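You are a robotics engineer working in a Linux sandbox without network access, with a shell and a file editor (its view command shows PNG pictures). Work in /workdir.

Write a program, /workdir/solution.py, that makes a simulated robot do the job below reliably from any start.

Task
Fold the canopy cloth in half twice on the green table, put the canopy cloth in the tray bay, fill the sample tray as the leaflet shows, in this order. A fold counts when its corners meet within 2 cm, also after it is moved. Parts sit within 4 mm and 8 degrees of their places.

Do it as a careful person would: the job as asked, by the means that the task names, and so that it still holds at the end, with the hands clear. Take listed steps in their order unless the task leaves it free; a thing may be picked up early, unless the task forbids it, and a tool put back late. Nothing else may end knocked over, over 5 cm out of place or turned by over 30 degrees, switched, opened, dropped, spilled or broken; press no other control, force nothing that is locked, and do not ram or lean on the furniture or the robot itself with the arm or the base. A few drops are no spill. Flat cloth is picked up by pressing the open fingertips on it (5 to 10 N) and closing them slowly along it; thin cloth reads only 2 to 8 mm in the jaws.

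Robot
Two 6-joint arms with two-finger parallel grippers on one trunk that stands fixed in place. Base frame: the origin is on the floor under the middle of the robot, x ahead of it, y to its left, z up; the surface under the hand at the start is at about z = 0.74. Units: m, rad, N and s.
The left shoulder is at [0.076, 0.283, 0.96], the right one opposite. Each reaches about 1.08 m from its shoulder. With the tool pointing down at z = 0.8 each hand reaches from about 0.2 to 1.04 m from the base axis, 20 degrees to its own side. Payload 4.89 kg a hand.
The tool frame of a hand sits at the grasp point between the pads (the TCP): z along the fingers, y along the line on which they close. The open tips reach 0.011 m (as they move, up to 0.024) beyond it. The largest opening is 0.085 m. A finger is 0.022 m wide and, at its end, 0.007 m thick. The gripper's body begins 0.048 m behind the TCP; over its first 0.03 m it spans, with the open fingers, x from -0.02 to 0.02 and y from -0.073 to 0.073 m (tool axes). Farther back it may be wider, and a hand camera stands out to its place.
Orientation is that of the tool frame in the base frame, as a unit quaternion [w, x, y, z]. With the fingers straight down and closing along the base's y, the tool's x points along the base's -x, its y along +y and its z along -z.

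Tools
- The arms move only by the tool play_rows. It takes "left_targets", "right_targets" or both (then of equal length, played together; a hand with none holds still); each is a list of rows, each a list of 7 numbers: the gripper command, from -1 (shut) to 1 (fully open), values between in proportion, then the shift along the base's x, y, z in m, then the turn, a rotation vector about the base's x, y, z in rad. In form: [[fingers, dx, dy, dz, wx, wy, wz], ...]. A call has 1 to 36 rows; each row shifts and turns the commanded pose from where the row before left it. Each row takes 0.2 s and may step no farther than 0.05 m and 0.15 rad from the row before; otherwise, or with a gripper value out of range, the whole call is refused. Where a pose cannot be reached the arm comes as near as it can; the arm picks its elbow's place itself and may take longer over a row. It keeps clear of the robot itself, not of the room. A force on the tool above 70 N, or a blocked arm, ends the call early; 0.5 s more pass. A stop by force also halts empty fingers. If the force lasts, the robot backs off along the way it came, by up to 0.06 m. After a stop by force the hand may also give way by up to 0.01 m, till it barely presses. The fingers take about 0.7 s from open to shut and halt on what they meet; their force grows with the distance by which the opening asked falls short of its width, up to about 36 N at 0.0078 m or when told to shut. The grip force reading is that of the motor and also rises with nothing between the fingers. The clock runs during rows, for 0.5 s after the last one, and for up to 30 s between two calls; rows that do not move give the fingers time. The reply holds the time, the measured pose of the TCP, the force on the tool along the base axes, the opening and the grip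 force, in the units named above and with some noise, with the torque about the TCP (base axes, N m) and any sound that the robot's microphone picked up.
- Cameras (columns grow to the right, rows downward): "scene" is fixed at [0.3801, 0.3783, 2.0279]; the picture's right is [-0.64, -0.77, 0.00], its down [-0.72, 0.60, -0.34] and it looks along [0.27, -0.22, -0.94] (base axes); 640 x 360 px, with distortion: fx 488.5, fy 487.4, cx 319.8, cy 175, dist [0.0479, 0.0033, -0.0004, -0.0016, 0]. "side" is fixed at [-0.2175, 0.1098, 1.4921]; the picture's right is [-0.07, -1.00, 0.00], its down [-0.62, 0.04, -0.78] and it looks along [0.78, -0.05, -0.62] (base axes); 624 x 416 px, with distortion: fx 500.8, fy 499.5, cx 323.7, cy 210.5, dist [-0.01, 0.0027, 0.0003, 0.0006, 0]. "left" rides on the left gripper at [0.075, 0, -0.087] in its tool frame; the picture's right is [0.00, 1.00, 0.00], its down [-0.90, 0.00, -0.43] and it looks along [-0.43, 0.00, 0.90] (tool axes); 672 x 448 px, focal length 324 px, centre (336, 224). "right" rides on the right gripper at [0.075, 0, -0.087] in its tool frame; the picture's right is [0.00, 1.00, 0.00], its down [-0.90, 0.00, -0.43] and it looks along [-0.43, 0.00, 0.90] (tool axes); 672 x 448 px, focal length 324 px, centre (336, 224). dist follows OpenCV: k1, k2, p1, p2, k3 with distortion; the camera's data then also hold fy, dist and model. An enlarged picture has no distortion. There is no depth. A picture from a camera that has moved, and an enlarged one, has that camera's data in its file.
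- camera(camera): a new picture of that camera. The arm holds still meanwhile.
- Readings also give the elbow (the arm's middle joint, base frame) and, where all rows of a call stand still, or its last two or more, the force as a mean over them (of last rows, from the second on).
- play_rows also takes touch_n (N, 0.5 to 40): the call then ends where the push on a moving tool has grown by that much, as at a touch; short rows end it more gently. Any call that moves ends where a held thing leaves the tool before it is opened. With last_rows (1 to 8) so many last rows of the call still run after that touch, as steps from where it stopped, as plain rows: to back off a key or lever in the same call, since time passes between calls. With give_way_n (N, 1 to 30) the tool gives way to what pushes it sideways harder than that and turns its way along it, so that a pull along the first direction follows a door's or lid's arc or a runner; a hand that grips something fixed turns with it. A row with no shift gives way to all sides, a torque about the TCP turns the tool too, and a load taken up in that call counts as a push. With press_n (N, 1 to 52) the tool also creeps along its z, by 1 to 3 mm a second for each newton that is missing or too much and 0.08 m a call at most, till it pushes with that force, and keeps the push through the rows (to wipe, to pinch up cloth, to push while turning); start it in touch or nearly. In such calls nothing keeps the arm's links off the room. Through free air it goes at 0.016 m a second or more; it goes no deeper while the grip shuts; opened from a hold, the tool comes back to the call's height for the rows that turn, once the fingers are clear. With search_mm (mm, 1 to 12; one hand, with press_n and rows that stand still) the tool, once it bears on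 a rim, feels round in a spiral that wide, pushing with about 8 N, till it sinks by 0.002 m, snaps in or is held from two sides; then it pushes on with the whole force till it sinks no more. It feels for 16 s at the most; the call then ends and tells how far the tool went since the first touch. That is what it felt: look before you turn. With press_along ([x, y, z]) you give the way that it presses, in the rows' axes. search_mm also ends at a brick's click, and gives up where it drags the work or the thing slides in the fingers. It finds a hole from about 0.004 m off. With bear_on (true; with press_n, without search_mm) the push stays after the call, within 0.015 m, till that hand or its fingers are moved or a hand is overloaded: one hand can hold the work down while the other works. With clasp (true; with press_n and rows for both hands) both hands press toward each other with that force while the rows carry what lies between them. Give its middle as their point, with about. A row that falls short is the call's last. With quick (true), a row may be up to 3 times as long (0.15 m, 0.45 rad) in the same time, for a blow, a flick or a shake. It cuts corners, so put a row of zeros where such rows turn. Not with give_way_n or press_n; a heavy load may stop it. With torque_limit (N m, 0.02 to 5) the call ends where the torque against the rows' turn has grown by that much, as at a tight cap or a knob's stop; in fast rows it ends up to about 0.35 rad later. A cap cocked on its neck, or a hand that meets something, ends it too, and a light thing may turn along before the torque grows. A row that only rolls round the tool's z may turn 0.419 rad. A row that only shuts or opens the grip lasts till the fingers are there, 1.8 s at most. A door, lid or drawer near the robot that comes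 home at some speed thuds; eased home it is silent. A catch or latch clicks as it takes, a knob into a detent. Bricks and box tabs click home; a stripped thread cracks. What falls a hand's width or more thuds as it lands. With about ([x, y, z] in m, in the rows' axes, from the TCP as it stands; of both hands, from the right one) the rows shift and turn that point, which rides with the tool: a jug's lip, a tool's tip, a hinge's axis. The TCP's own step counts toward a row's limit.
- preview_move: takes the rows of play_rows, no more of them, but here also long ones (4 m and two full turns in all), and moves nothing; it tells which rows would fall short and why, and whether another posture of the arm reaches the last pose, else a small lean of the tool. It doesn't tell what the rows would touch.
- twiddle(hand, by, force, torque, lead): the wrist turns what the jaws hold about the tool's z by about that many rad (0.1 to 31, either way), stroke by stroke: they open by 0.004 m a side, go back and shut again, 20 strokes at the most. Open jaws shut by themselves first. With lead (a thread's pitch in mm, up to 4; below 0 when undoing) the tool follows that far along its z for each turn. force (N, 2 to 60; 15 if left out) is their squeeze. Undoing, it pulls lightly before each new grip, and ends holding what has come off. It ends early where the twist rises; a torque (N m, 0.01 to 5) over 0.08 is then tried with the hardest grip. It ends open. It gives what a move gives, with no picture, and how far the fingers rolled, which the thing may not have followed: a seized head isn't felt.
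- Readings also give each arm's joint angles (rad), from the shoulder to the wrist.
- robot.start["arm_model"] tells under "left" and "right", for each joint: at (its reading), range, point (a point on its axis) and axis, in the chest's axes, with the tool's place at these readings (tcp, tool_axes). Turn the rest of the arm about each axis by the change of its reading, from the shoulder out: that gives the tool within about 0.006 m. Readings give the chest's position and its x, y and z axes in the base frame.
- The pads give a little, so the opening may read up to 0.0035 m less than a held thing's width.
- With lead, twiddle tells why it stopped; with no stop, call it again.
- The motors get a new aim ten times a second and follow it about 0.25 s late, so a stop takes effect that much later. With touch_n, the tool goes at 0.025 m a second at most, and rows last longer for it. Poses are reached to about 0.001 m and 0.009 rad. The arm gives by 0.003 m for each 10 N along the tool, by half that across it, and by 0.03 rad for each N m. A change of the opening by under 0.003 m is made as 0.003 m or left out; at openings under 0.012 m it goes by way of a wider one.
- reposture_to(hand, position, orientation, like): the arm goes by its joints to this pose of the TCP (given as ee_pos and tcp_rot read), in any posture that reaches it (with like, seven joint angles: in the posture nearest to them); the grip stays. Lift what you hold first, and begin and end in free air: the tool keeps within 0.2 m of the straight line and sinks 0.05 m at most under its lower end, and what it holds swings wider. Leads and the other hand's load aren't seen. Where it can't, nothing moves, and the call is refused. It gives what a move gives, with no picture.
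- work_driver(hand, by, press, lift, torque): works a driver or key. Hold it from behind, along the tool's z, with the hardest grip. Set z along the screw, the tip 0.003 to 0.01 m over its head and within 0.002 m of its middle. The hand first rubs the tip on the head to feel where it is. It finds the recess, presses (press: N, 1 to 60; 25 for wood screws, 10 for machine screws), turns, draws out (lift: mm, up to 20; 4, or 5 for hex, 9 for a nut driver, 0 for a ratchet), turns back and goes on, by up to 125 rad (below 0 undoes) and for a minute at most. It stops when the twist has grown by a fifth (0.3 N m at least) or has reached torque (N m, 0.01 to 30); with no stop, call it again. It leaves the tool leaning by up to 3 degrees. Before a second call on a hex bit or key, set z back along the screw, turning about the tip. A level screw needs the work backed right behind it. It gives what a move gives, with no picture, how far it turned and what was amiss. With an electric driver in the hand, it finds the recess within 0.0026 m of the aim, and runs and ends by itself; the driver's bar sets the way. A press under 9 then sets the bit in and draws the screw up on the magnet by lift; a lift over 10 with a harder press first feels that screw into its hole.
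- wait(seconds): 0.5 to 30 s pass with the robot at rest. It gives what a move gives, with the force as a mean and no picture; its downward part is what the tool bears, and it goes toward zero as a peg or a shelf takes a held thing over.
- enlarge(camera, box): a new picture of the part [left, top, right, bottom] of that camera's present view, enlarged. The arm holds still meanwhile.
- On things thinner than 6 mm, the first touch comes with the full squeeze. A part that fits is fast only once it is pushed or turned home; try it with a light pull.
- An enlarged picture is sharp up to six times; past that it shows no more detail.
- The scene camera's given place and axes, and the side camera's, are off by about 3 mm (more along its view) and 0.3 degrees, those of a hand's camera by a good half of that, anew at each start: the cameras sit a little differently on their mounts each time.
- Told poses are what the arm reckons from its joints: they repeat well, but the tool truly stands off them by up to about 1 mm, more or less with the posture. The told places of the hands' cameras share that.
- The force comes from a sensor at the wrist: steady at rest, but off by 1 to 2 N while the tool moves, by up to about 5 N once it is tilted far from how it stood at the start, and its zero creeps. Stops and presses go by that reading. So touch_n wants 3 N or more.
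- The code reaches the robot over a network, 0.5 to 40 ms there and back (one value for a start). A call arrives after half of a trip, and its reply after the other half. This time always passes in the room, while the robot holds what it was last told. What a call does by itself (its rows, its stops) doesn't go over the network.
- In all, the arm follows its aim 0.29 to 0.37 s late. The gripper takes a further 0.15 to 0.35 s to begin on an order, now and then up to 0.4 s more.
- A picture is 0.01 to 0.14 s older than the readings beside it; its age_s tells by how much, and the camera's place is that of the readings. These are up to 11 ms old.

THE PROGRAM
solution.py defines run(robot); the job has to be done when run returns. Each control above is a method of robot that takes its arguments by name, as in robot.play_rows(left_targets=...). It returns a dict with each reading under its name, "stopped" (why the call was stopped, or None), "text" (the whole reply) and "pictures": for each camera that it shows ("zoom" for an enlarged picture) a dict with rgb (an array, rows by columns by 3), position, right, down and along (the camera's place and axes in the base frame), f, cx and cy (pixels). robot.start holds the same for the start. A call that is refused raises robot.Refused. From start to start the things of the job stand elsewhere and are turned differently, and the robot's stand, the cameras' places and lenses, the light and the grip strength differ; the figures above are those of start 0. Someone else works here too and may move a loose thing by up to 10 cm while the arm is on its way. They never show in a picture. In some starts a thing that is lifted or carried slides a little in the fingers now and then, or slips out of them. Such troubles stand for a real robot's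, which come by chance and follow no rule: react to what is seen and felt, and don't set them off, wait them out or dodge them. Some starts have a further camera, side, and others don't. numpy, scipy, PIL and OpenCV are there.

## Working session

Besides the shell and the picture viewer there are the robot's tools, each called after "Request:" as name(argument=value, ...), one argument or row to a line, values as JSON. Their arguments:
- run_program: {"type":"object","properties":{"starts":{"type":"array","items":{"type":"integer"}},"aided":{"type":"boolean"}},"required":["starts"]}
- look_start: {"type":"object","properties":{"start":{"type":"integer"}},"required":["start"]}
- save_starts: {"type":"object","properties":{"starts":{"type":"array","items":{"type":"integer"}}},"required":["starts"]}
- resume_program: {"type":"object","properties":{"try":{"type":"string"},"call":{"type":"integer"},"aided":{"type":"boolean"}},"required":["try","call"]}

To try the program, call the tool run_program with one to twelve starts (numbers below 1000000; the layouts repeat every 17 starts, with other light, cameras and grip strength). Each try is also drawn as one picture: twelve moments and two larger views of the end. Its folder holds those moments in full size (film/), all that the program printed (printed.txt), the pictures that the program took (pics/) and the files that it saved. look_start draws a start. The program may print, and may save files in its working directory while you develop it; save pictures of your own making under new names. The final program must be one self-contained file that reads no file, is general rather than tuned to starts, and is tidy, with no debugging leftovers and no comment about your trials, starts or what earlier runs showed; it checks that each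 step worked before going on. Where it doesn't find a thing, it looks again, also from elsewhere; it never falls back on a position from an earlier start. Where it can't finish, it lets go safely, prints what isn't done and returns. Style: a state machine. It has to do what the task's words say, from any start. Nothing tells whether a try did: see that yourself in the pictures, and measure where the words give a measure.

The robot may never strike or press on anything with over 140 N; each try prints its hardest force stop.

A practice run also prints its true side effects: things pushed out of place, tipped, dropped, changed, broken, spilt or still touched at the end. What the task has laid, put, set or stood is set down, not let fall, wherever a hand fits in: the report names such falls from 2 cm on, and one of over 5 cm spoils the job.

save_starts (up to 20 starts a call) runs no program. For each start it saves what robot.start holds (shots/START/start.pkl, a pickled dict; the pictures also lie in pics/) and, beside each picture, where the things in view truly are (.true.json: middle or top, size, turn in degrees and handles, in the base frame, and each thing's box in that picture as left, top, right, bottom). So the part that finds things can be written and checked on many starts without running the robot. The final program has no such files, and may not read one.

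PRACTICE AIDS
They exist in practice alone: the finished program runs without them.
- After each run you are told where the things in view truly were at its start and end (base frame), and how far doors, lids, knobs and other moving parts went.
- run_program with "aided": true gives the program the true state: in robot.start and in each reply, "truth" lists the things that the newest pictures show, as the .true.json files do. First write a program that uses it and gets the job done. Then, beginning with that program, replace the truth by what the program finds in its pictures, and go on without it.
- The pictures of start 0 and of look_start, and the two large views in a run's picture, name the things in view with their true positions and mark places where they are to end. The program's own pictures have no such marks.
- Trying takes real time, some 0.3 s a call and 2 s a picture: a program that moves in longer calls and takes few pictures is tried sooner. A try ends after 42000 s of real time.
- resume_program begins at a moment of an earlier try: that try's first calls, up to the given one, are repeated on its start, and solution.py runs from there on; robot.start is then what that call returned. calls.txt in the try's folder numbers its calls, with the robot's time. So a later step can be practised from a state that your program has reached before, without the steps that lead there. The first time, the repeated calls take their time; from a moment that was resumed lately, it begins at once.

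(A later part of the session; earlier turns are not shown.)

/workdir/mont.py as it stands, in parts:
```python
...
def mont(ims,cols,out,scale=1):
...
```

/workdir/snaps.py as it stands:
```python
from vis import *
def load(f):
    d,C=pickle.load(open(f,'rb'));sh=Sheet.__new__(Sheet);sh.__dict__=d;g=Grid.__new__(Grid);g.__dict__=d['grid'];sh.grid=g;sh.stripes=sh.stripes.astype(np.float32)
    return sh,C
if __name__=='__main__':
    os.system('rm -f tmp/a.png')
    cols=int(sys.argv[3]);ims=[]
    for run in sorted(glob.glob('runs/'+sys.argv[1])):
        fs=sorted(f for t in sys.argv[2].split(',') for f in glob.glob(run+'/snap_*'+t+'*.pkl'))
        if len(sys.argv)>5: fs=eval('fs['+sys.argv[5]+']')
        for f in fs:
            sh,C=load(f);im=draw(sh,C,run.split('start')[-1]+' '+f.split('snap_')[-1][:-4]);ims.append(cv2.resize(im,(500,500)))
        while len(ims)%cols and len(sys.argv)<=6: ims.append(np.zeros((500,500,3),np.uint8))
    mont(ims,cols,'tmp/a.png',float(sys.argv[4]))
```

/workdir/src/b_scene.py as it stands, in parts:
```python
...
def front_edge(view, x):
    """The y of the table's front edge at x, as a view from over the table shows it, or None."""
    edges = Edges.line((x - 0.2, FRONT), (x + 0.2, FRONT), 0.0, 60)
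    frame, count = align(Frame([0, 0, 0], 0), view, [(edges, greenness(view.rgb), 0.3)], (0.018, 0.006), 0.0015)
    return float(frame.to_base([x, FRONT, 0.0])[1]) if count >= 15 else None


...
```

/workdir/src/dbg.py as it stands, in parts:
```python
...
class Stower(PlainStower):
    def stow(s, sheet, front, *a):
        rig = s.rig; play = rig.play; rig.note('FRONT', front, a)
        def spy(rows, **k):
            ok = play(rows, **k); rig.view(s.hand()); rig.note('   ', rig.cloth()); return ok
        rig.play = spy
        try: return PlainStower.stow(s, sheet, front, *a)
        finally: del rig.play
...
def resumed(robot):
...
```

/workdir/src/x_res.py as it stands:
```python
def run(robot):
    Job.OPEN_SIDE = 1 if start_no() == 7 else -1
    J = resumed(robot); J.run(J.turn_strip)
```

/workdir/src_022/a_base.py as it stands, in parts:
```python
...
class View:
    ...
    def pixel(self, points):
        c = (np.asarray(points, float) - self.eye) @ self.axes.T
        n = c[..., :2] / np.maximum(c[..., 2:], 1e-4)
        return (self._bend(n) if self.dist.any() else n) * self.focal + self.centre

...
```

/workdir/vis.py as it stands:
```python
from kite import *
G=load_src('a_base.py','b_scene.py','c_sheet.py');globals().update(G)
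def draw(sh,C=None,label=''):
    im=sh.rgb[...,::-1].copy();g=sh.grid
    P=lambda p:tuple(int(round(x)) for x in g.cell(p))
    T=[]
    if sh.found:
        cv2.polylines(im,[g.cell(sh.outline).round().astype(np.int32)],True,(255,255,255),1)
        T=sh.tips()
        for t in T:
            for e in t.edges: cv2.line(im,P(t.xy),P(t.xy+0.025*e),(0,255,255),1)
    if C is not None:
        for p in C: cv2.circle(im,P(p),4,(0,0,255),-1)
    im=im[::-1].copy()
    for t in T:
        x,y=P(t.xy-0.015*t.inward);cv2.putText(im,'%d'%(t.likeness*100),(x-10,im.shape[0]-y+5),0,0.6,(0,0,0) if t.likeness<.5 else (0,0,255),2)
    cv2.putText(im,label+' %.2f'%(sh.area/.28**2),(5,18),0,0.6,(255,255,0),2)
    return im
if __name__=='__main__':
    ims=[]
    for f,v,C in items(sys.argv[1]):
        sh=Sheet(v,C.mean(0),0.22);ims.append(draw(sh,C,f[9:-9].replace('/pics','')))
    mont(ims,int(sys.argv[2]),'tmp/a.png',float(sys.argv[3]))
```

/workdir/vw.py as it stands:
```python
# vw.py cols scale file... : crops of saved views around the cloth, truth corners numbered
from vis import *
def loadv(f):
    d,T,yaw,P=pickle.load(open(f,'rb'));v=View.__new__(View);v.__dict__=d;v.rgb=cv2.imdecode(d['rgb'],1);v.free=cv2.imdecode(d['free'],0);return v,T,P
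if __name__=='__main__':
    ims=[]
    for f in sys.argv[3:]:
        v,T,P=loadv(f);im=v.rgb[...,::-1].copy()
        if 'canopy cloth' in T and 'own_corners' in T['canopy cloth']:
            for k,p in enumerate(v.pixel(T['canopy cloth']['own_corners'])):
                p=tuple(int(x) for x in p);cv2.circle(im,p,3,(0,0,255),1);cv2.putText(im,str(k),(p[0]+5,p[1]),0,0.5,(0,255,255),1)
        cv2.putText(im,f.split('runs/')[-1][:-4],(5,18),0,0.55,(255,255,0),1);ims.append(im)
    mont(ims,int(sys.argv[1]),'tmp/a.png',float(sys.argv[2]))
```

Request:
resume_program(
  try="022_start7",
  call=129,
  aided=true,
)

```text
start 7: the program ran to its end; ended at 429 s after 72 calls; force stops 0; side effects: none; picture: runs/023_start7/film.png
truly, at the start (base frame, m): canopy cloth middle [0.867, 0.306, 0.755], its own corners [[0.902, 0.443, 0.752], [0.865, 0.335, 0.741], [0.891, 0.23, 0.741], [0.977, 0.305, 0.741]], 32% lying open; green table top [0.919, 0.156, 0.74], turned -135.0 degrees; tray bay top [0.742, 0.015, 0.745], turned -135.0 degrees; red sample handle middle [0.583, -0.14, 0.779], turned 33.0 degrees; black sample handle middle [0.636, -0.096, 0.779], turned -8.0 degrees; blue sample handle middle [0.667, -0.209, 0.779], turned 162.0 degrees; yellow sample handle middle [0.746, -0.257, 0.779], turned 125.0 degrees; black sample runner middle [0.532, -0.21, 0.762], turned 45.0 degrees; white sample runner middle [0.423, 0.084, 0.762], turned 35.0 degrees; brown sample knob middle [0.376, 0.043, 0.759], turned 165.0 degrees; pink sample knob middle [0.449, -0.109, 0.759], turned -178.0 degrees; brown sample ferrule middle [0.528, -0.104, 0.767], turned -115.0 degrees; gold sample ferrule middle [0.548, -0.023, 0.767], turned 74.0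 degrees; silver sample finial middle [0.387, -0.033, 0.755], turned 16.0 degrees; teal sample finial middle [0.505, 0.055, 0.755], turned -88.0 degrees; sample tray middle [0.677, 0.08, 0.752], turned -135.0 degrees
truly, at the end (base frame, m): canopy cloth middle [0.743, 0.012, 0.751], its own corners [[0.774, 0.099, 0.751], [0.762, 0.1, 0.758], [0.719, 0.102, 0.746], [0.726, 0.084, 0.746]], 29% lying open; green table top [0.919, 0.156, 0.74], turned -135.0 degrees; tray bay top [0.74, 0.016, 0.745], turned -135.0 degrees; red sample handle middle [0.583, -0.14, 0.779], turned 33.0 degrees; black sample handle middle [0.636, -0.096, 0.779], turned -8.0 degrees; blue sample handle middle [0.667, -0.209, 0.779], turned 162.0 degrees; yellow sample handle middle [0.746, -0.257, 0.779], turned 125.0 degrees; black sample runner middle [0.532, -0.21, 0.762], turned 45.0 degrees; white sample runner middle [0.423, 0.084, 0.762], turned 35.0 degrees; brown sample knob middle [0.376, 0.043, 0.759], turned 165.0 degrees; pink sample knob middle [0.449, -0.109, 0.759], turned -178.0 degrees; brown sample ferrule middle [0.528, -0.104, 0.767], turned -115.0 degrees; gold sample ferrule middle [0.548, -0.023, 0.767], turned 74.0 degrees; silver sample finial middle [0.387, -0.033, 0.755], turned 16.0 degrees; teal sample finial middle [0.505, 0.055, 0.755], turned -88.0 degrees; sample tray middle [0.675, 0.081, 0.752], turned -135.0 degrees
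turn_strip 0.50 [5,6,286] fold_again 0.50 [5,5,286] turn_packet 0.28 [7,10,46] stow 0.28 [7,11,46] 0.27 [1,6,56] inspect_bay 0.31 [14,20,54] 0.31 [14,19,55] finish
```

Request:
resume_program(
  try="022_start4",
  call=125,
  aided=true,
)

```text
start 4: the program ran to its end; ended at 416 s after 74 calls; force stops 0; side effects: none; picture: runs/024_start4/film.png
truly, at the start (base frame, m): canopy cloth middle [0.858, 0.254, 0.755], its own corners [[0.74, 0.301, 0.741], [0.836, 0.264, 0.741], [0.899, 0.257, 0.741], [0.844, 0.281, 0.77]], 27% lying open; green table top [0.94, 0.16, 0.74], turned -90.0 degrees; tray bay top [0.914, -0.065, 0.745], turned -90.0 degrees; red sample handle middle [0.857, -0.322, 0.779], turned -37.0 degrees; black sample handle middle [1.063, -0.156, 0.779], turned 148.0 degrees; blue sample handle middle [0.742, -0.381, 0.779], turned 125.0 degrees; yellow sample handle middle [0.929, -0.381, 0.779], turned -118.0 degrees; black sample runner middle [0.982, -0.218, 0.762], turned 32.0 degrees; white sample runner middle [0.78, -0.314, 0.762], turned -169.0 degrees; brown sample knob middle [0.716, -0.231, 0.759], turned -177.0 degrees; pink sample knob middle [0.665, -0.332, 0.759], turned 16.0 degrees; brown sample ferrule middle [1.042, -0.289, 0.767], turned -124.0 degrees; gold sample ferrule middle [0.769, -0.25, 0.767], turned 169.0 degrees; silver sample finial middle [0.663, -0.227, 0.755], turned 139.0 degrees; teal sample finial middle [0.928, -0.304, 0.755], turned -151.0 degrees
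truly, at the end (base frame, m): canopy cloth middle [0.915, -0.063, 0.748], its own corners [[0.834, -0.126, 0.752], [0.858, -0.133, 0.751], [0.854, -0.136, 0.746], [0.853, -0.133, 0.747]], 27% lying open; green table top [0.94, 0.16, 0.74], turned -90.0 degrees; tray bay top [0.914, -0.065, 0.745], turned -90.0 degrees; red sample handle middle [0.857, -0.322, 0.779], turned -37.0 degrees; black sample handle middle [1.063, -0.156, 0.779], turned 148.0 degrees; blue sample handle middle [0.742, -0.381, 0.779], turned 125.0 degrees; yellow sample handle middle [0.929, -0.381, 0.779], turned -118.0 degrees; black sample runner middle [0.982, -0.218, 0.762], turned 32.0 degrees; white sample runner middle [0.78, -0.314, 0.762], turned -169.0 degrees; brown sample knob middle [0.716, -0.231, 0.759], turned -177.0 degrees; pink sample knob middle [0.665, -0.332, 0.759], turned 16.0 degrees; brown sample ferrule middle [1.042, -0.289, 0.767], turned -124.0 degrees; gold sample ferrule middle [0.769, -0.25, 0.767], turned 169.0 degrees; silver sample finial middle [0.663, -0.227, 0.755], turned 139.0 degrees; teal sample finial middle [0.928, -0.304, 0.755], turned -151.0 degrees
turn_strip 0.50 [6,13,290] fold_again 0.51 [7,13,283] turn_packet 0.27 [3,7,26] stow 0.28 [3,7,26] 0.27 [3,7,26] inspect_bay 0.29 [3,6,22] 0.29 [3,6,25] finish
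```

```bash
cd /workdir; ls -ld --time-style=full-iso runs/02[34]*/solution.py runs/02[34]*/notes.txt
```

```text
-rw-r--r-- 1 agent agent  5869 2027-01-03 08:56:21.402686585 +0000 runs/023_start7/notes.txt
-rw-r--r-- 1 agent agent 77210 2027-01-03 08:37:00.588711187 +0000 runs/023_start7/solution.py
-rw-r--r-- 1 agent agent  5962 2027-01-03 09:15:51.935633895 +0000 runs/024_start4/notes.txt
-rw-r--r-- 1 agent agent 77210 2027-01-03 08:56:51.089292359 +0000 runs/024_start4/solution.py
```

```bash
cd /workdir
for r in 023_start7 024_start4; do echo == $r; grep -vE 'STATE|LAY' runs/$r/notes.txt | cut -c1-170; done
```

```text
== 023_start7
2 280 l [ -44. -209.  344.] F[-0.  1.  0.] w85.1 []
3 280 SNAP -turn_stri [[99, -156, 5], [-185, -148, 6], [-187, -147, 1], [98, -160, 1]] top14 pairs[5, 6, 286] area0.50 sides [282. 137. 280. 141.] flaws [84. 88. 91. 86.]
4 284 l [ -44. -220.   30.] F[-0.  0.  1.] w75.2 []
5 286 l [ -45. -221.    2.] F[-0.  0.  2.] w75.5 ['touch_n']
6 291 l [  16. -178.    1.] F[-2. -0.  4.] w75.5 ['press_n', 'press_along']
7 293 l [  16. -179.  100.] F[-1.  0.  0.] w75.2 []
8 296 l [  17. -195.  393.] F[-0.  0.  0.] w85.1 []
9 296 SNAP turn_stri-fold_agai [[83, -322, 5], [86, -37, 6], [87, -36, 1], [81, -321, 1]] top14 pairs[5, 5, 286] area0.50 sides [138. 280. 141. 281.] flaws [87. 92. 86. 8
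10 300 l [ -31. -181.  143.] F[ 0. -0.  1.] w60.5 r [  71. -179.  142.] F[ 0. -0.  1.] w59.5 []
11 300 CENTRE [-0.   0.5  0. ] lean [0.24  0.007] [[83, -322, 5], [86, -37, 6], [87, -36, 1], [81, -321, 1]] top14 pairs[5, 5, 286]
12 300 CENTRE [-0.  0.  0.] lean [-0.24  -0.007] [[83, -322, 5], [86, -37, 6], [87, -36, 1], [81, -321, 1]] top14 pairs[5, 5, 286]
13 301 l [ -31. -181.   16.] F[1. 1. 1.] w60.5 r [  72. -178.   16.] F[-0. -0.  1.] w60.0 []
14 303 l [ -31. -181.    3.] F[0. 1. 3.] w60.5 ['touch_n']
15 304 r [  71. -178.    4.] F[-0. -1.  2.] w60.0 ['touch_n']
16 314 l [ -31. -180.    5.] F[ 0. -1.  9.] w6.7 ['press_n', 'press_along']
17 323 r [  70. -178.    5.] F[ 1. -1. 10.] w6.4 ['press_n', 'press_along']
18 325 l [ -30. -181.   20.] F[0. 1. 0.] w2.9 r [  71. -178.   19.] F[-0. -0. -0.] w1.9 []
20 325 PINCHED [[87, -292, 5], [85, -65, 6], [87, -62, 1], [76, -305, 1]] top41 pairs[6, 18, 244]
21 329 l [-32. -80. 170.] F[-0.  0.  1.] w2.9 r [ 73. -81. 170.] F[-0. -1.  0.] w1.9 []
22 333 l [ -32. -270.    8.] F[1. 2. 4.] w2.9 r [  73. -270.    8.] F[0. 0. 0.] w1.9 []
23 334 l [ -32. -271.   10.] F[1. 1. 5.] w25.6 r [  73. -270.   10.] F[-1.  1.  3.] w25.6 []
24 337 l [ -32. -306.  139.] F[0. 0. 1.] w24.8 r [  73. -306.  139.] F[-0.  0. -0.] w24.8 []
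25 340 r [ 539. -142.  301.] F[ 0. -0. -0.] w24.8 []
26 345 l [  18. -208.  246.] F[-0. -0.  0.] w85.1 []
27 345 SNAP fold_agai-turn_pack [[78, -153, 10], [83, -151, 14], [47, -125, 1], [47, -132, 8]] top30 pairs[7, 10, 46] area0.28 sides [140. 170. 147. 143.] flaws [ 92.  87
28 348 l [  18. -215.   30.] F[-0.  0.  1.] w75.2 []
29 350 l [  18. -215.    2.] F[-0.  0.  3.] w75.5 ['touch_n']
30 357 l [  -2. -240.    2.] F[-0.  1.  3.] w75.5 ['press_n', 'press_along']
31 358 l [  -2. -241.  101.] F[-0.  0.  0.] w75.2 []
32 363 l [  -2. -242.  246.] F[-0.  0.  0.] w85.1 []
33 363 SNAP turn_pack-stow [[-70, -295, 9], [-74, -295, 14], [-43, -326, 1], [-40, -318, 8]] top27 pairs[7, 11, 46] area0.28 sides [146. 146. 140. 168.] flaws [107.  90. 
35 366 l [   1. -242.   30.] F[-0.  0.  1.] w75.2 []
36 368 l [   1. -241.    2.] F[-0. -0.  3.] w75.5 ['touch_n']
37 370 l [   0. -285.    3.] F[-0.  1.  3.] w75.5 ['press_n', 'press_along']
38 372 l [   0. -286.  102.] F[-0.  1.  0.] w75.2 []
39 374 l [   1. -268.  245.] F[-0. -0.  0.] w85.1 []
40 374 SNAP turn_pack-stow [[-68, -338, 13], [-72, -341, 17], [-40, -352, -27], [-39, -351, -26]] top28 pairs[1, 6, 56] area0.27 sides [146. 147. 140. 146.] flaws [85. 91
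40 374 FRONT -0.34241489913359824 (np.float32(0.1568819), -1)
41 379 l [ -25. -386.  131.] F[ 0. -0.  2.] w85.1 []
42 379     [[-68, -338, 13], [-72, -341, 17], [-40, -352, -27], [-39, -351, -26]] top28 pairs[1, 6, 56]
43 381 l [ -24. -396.    1.] F[ 0. -1.  2.] w85.1 []
44 381     [[-68, -338, 13], [-72, -341, 17], [-40, -352, -27], [-39, -351, -26]] top28 pairs[1, 6, 56]
45 383 l [ -25. -336.    2.] F[ 0. -1.  1.] w85.1 []
46 383     [[-68, -338, 13], [-72, -341, 17], [-40, -352, -27], [-39, -351, -26]] top28 pairs[1, 6, 56]
47 386 l [ -25. -336.   38.] F[ 0. -1.  1.] w85.1 []
48 386     [[-67, -339, 13], [-74, -339, 17], [-39, -351, -3], [-38, -349, -2]] top28 pairs[2, 8, 43]
49 388 l [ -25. -346.    1.] F[ 0.  2. 15.] w3.2 []
50 388     [[-68, -342, 7], [-71, -344, 14], [-41, -354, 1], [-36, -346, 0]] top26 pairs[8, 9, 37]
51 395 l [200.  35. 203.] F[-1.  0.  1.] w2.4 []
52 395     [[151, -37, 9], [153, 42, 195], [185, 30, 210], [190, 34, 202]] top220 pairs[10, 37, 215]
53 400 l [199. -81.  21.] F[ 0. -0.  2.] w2.4 []
54 400     [[143, -61, 11], [151, -70, 20], [183, -87, 24], [188, -81, 19]] top32 pairs[9, 15, 50]
55 401 l [199. -81.  22.] F[0. 2. 4.] w17.9 []
56 401     [[143, -61, 11], [150, -69, 20], [181, -92, 19], [188, -85, 14]] top32 pairs[11, 14, 51]
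57 404 l [ 201. -115.  119.] F[0. 0. 0.] w18.4 []
58 404     [[143, -62, 11], [151, -71, 18], [180, -101, 6], [189, -83, 6]] top32 pairs[14, 20, 54]
59 408 l [224. -14. 245.] F[-1.  0.  0.] w85.1 []
60 408 SNAP stow-inspect_b [[143, -62, 11], [151, -71, 18], [180, -101, 6], [189, -83, 6]] top32 pairs[14, 20, 54] area0.31 sides [152. 152. 150. 173.] flaws [108.  83.  
61 410 l [164. -87.  29.] F[-1.  0.  1.] w0.0 []
62 412 l [164. -88.   6.] F[-0.  0.  3.] w0.0 ['touch_n']
63 413 l [164. -87.  68.] F[-0. -0.  0.] w0.0 []
64 415 l [224. -83.  29.] F[-0.  0.  1.] w0.0 []
65 417 l [223. -83.   9.] F[-1.  0.  2.] w0.0 ['touch_n']
66 418 l [224. -83.  68.] F[-0.  0.  0.] w0.0 []
67 420 l [283. -80.  30.] F[-1.  1.  1.] w0.0 []
68 421 l [283. -79.   9.] F[-0.  0.  2.] w0.0 ['touch_n']
69 423 l [283. -79.  68.] F[-1.  0.  0.] w0.0 []
70 425 l [224.  -6. 246.] F[-0.  0.  0.] w84.8 []
71 425 SNAP stow-inspect_b [[143, -62, 11], [151, -71, 18], [180, -103, 6], [187, -86, 6]] top29 pairs[14, 19, 55] area0.31 sides [150. 155. 150. 174.] flaws [107.  85.  
72 429 l [  15. -538.  312.] F[-0.  0.  0.] w84.8 r [ 538. -143.  301.] F[ 0. -0.  0.] w24.8 []
== 024_start4
2 271 l [ -50. -202.  343.] F[ 0. -0. -0.] w84.8 []
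3 271 SNAP -turn_stri [[96, -148, 8], [85, -147, 2], [-194, -144, 3], [-188, -143, 3]] top22 pairs[6, 13, 290] area0.50 sides [279. 137. 285. 138.] flaws [87. 87. 90. 87.
4 274 l [ -45. -210.   30.] F[-0.  0. -0.] w74.9 []
5 276 l [ -45. -211.    1.] F[-0. -0.  1.] w75.2 ['touch_n']
6 282 l [  16. -181.    1.] F[-1.  1.  4.] w75.2 ['press_n', 'press_along']
7 283 l [  17. -180.  100.] F[ 0.  0. -1.] w74.9 []
8 286 l [  17. -195.  393.] F[ 0.  1. -1.] w84.8 []
9 286 SNAP turn_stri-fold_agai [[-53, -43, 8], [-53, -54, 2], [-60, -326, 3], [-60, -319, 3]] top10 pairs[7, 13, 283] area0.51 sides [139. 288. 138. 278.] flaws [87. 88. 
10 290 l [ -32. -183.  142.] F[ 0. -0.  1.] w60.1 r [  69. -187.  142.] F[-0.  1.  0.] w60.1 []
11 290 CENTRE [-0.2 -5.9  0. ] lean [ 0.24  -0.008] [[-53, -43, 8], [-53, -54, 2], [-60, -326, 3], [-60, -319, 3]] top10 pairs[7, 13, 283]
12 290 CENTRE [0.  0.4 0. ] lean [-0.24   0.008] [[-53, -43, 8], [-53, -54, 2], [-60, -326, 3], [-60, -319, 3]] top10 pairs[7, 13, 283]
13 291 l [ -31. -190.   17.] F[ 0. -0.  1.] w60.1 r [  70. -187.   16.] F[-1.  0.  1.] w60.1 []
14 293 l [ -32. -189.    4.] F[ 0. -0.  2.] w60.1 ['touch_n']
15 294 r [  69. -186.    3.] F[-0.  0.  1.] w60.1 ['touch_n']
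16 303 l [ -31. -189.    5.] F[ 0. -2.  9.] w6.3 ['press_n', 'press_along']
17 311 r [  68. -186.    5.] F[-1.  2.  9.] w4.3 ['press_n', 'press_along']
18 313 l [ -31. -189.   22.] F[-0. -0. -0.] w5.9 r [  68. -186.   19.] F[-0.  1.  0.] w2.3 []
20 313 PINCHED [[-47, -60, 8], [-49, -76, 3], [-60, -296, 3], [-61, -289, 3]] top43 pairs[7, 17, 236]
21 317 l [-31. -80. 170.] F[ 1. -0.  1.] w3.3 r [ 73. -81. 169.] F[-2.  0. -0.] w2.3 []
22 321 l [ -31. -270.    8.] F[ 4. -0.  2.] w3.3 r [  74. -270.    9.] F[-6. -0.  1.] w2.3 []
23 322 l [ -32. -270.   10.] F[3. 1. 4.] w26.1 r [  74. -270.   10.] F[-3. -0.  2.] w25.7 []
24 324 l [ -31. -306.  139.] F[ 1. -0.  0.] w25.1 r [  73. -306.  139.] F[-3. -1. -1.] w24.4 []
25 329 r [ 593. -400.  300.] F[-0.  0. -0.] w24.4 []
26 334 l [  19. -208.  246.] F[ 0.  0. -0.] w85.1 []
27 334 SNAP fold_agai-turn_pack [[-45, -136, 7], [-47, -154, 4], [-55, -159, 1], [-52, -158, 1]] top16 pairs[3, 7, 26] area0.27 sides [134. 142. 147. 157.] flaws [88. 90.
28 338 l [  21. -215.   30.] F[-0.  0.  0.] w75.2 []
29 340 l [  22. -215.    2.] F[ 0. -0.  2.] w75.6 ['touch_n']
30 347 l [  -0. -241.    2.] F[-0.  2.  3.] w75.9 ['press_n', 'press_along']
31 349 l [   0. -241.  101.] F[ 0.  0. -0.] w75.2 []
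32 352 l [  -2. -244.  245.] F[-0. -0. -1.] w85.1 []
33 352 SNAP turn_pack-stow [[69, -318, 7], [70, -299, 3], [79, -295, 1], [76, -296, 1]] top15 pairs[3, 7, 26] area0.28 sides [147. 160. 136. 145.] flaws [82. 90. 87. 90.]
35 354 l [   9. -238.   31.] F[ 0.  0. -0.] w75.2 []
36 356 l [   7. -238.    2.] F[-0. -1.  1.] w75.6 ['touch_n']
37 358 l [   8. -286.    2.] F[1. 1. 2.] w75.6 ['press_n', 'press_along']
38 360 l [   8. -287.  101.] F[ 1.  0. -0.] w75.2 []
39 362 l [   8. -268.  245.] F[ 0.  0. -1.] w85.1 []
40 362 SNAP turn_pack-stow [[72, -365, 4], [72, -346, 3], [81, -341, 0], [78, -342, 1]] top15 pairs[3, 7, 26] area0.27 sides [147. 158. 136. 144.] flaws [82. 90. 87. 89.]
40 362 FRONT -0.3406612543542799 (np.float32(0.15248768), 1)
41 365 l [-463. -445.  312.] F[ 0. -0. -0.] w85.1 []
42 365     [[72, -365, 4], [72, -346, 3], [81, -341, 0], [78, -342, 1]] top15 pairs[3, 7, 26]
43 370 r [  34. -384.  129.] F[-2. -1. -1.] w85.1 []
44 370     [[72, -365, 4], [72, -346, 3], [81, -341, 0], [78, -342, 1]] top15 pairs[3, 7, 26]
45 372 r [  34. -394.    2.] F[-3. -3. -1.] w85.1 []
46 372     [[72, -365, 4], [72, -346, 3], [81, -341, 0], [78, -342, 1]] top15 pairs[3, 7, 26]
47 374 r [  33. -334.    1.] F[-3. -3. -1.] w85.1 []
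48 374     [[72, -365, 4], [72, -346, 3], [81, -341, 0], [78, -342, 1]] top15 pairs[3, 7, 26]
49 376 r [  34. -335.   39.] F[-3. -3. -1.] w85.1 []
50 376     [[72, -364, 6], [72, -346, 3], [81, -341, 0], [78, -342, 1]] top15 pairs[3, 7, 25]
51 379 r [  33. -343.    1.] F[-4. -1.  8.] w2.6 []
52 379     [[73, -364, 6], [74, -345, 9], [81, -341, 1], [78, -342, 3]] top16 pairs[4, 8, 25]
53 385 r [251.  36. 201.] F[-2. -1. -1.] w2.3 []
54 385     [[290, 29, 221], [293, 42, 205], [295, 21, 197], [294, 30, 198]] top221 pairs[9, 14, 26]
55 390 r [250. -78.  20.] F[-2. -1.  0.] w2.3 []
56 390     [[288, -90, 38], [292, -77, 22], [295, -86, 11], [292, -85, 13]] top38 pairs[4, 12, 28]
57 391 r [250. -79.  20.] F[-2. -1. -0.] w18.5 []
58 391     [[288, -99, 26], [292, -82, 13], [296, -86, 6], [293, -87, 7]] top30 pairs[3, 8, 25]
59 393 r [ 250. -113.  121.] F[-1.  0. -1.] w18.5 []
60 393     [[287, -104, 14], [292, -83, 10], [296, -86, 6], [293, -87, 6]] top21 pairs[3, 6, 22]
61 397 r [234. -49. 244.] F[-0.  0. -0.] w85.1 []
62 397 SNAP stow-inspect_b [[287, -104, 14], [292, -83, 10], [296, -86, 6], [293, -87, 6]] top21 pairs[3, 6, 22] area0.29 sides [147. 165. 141. 145.] flaws [81. 90. 87. 8
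63 399 r [167. -78.  29.] F[-0.  1.  1.] w0.0 []
64 401 r [167. -78.   9.] F[-0.  0.  2.] w0.0 ['touch_n']
65 402 r [167. -78.  68.] F[-1.  0. -0.] w0.0 []
66 404 r [224. -84.  29.] F[-0.  1.  0.] w0.0 []
67 405 r [224. -85.   9.] F[0. 1. 1.] w0.0 ['touch_n']
68 406 r [224. -85.  68.] F[-0.  1. -0.] w0.0 []
69 408 r [282. -91.  30.] F[0. 0. 0.] w0.0 []
70 410 r [281. -91.   9.] F[0. 0. 2.] w0.0 ['touch_n']
71 411 r [281. -92.  69.] F[-0.  1. -0.] w0.0 []
72 412 r [236. -58. 243.] F[-1.  1. -0.] w85.1 []
73 412 SNAP stow-inspect_b [[286, -106, 12], [293, -82, 11], [296, -86, 6], [293, -87, 7]] top21 pairs[3, 6, 25] area0.29 sides [148. 169. 141. 145.] flaws [82. 90. 88. 8
74 416 l [-462. -444.  312.] F[-0. -0.  0.] w85.1 r [ 592. -400.  312.] F[-0.  1.  0.] w85.1 []
```

```bash
cd /workdir; python3 snaps.py '02[34]_start*' _ 7 0.5; cp tmp/a.png tmp/b.png
```

```text
(no output)
```

View /workdir/tmp/b.png

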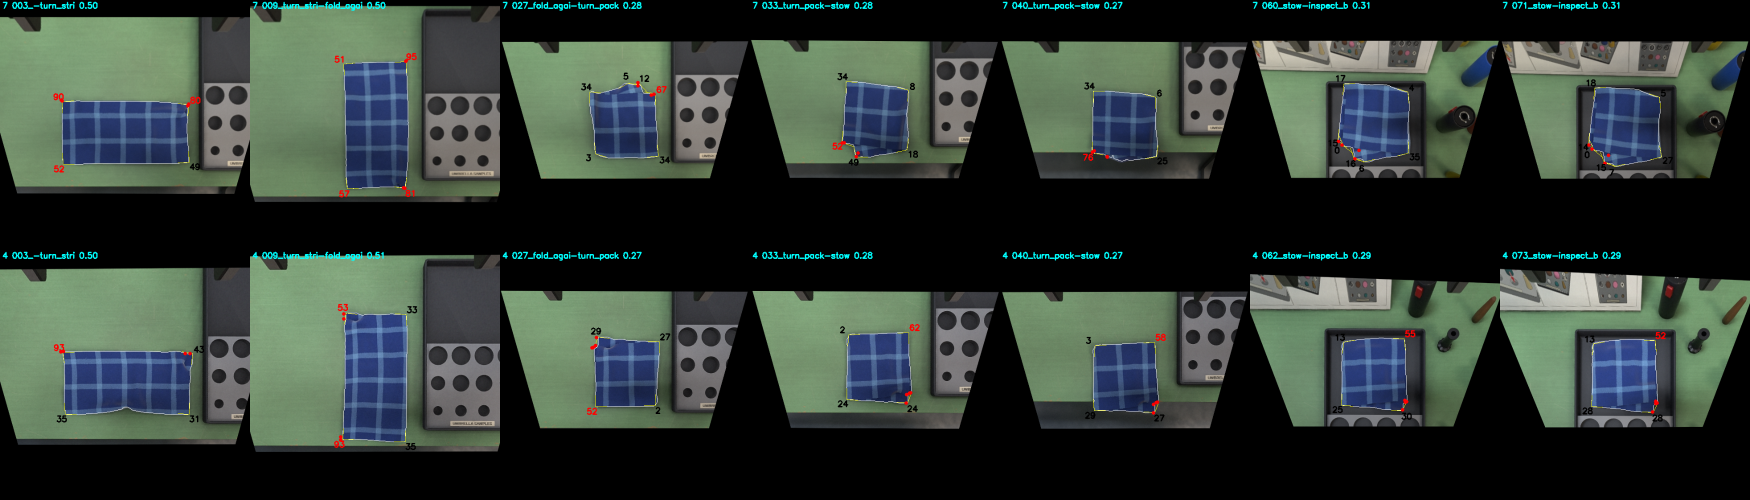

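```bash
cd /workdir; python3 - <<'E'
from vw import *
ims=[]
for f in ('023_start7/view_019_left','023_start7/view_020_right','024_start4/view_019_left','024_start4/view_020_right'):
    v,T,P=loadv('runs/'+f+'.pkl');im=v.rgb[170:400,220:452,::-1].copy();im=(255*(im/255.)**0.55).astype(np.uint8);im=cv2.resize(im,None,fx=2,fy=2,interpolation=cv2.INTER_CUBIC);cv2.putText(im,f,(5,18),0,0.55,(255,255,0),1);ims.append(im)
mont(ims,4,'tmp/a.png',0.9)
ims=[]
for r,h,ns in (('023_start7','left',(46,48,50,52,54)),('024_start4','right',(48,50,52,54,56))):
    for n in ns:
        v,T,P=loadv('runs/%s/view_%03d_%s.pkl'%(r,n,h));im=(255*(v.rgb[...,::-1]/255.)**0.6).astype(np.uint8).copy()
        for k,p in enumerate(v.pixel(T['canopy cloth']['own_corners'])):
            p=tuple(int(x) for x in p);cv2.circle(im,p,3,(0,0,255),1);cv2.putText(im,str(k),(p[0]+5,p[1]),0,0.5,(0,255,255),1)
        ims.append(im[:400,136:536])
mont(ims,5,'tmp/b.png',0.85)
E
```

```text
(no output)
```

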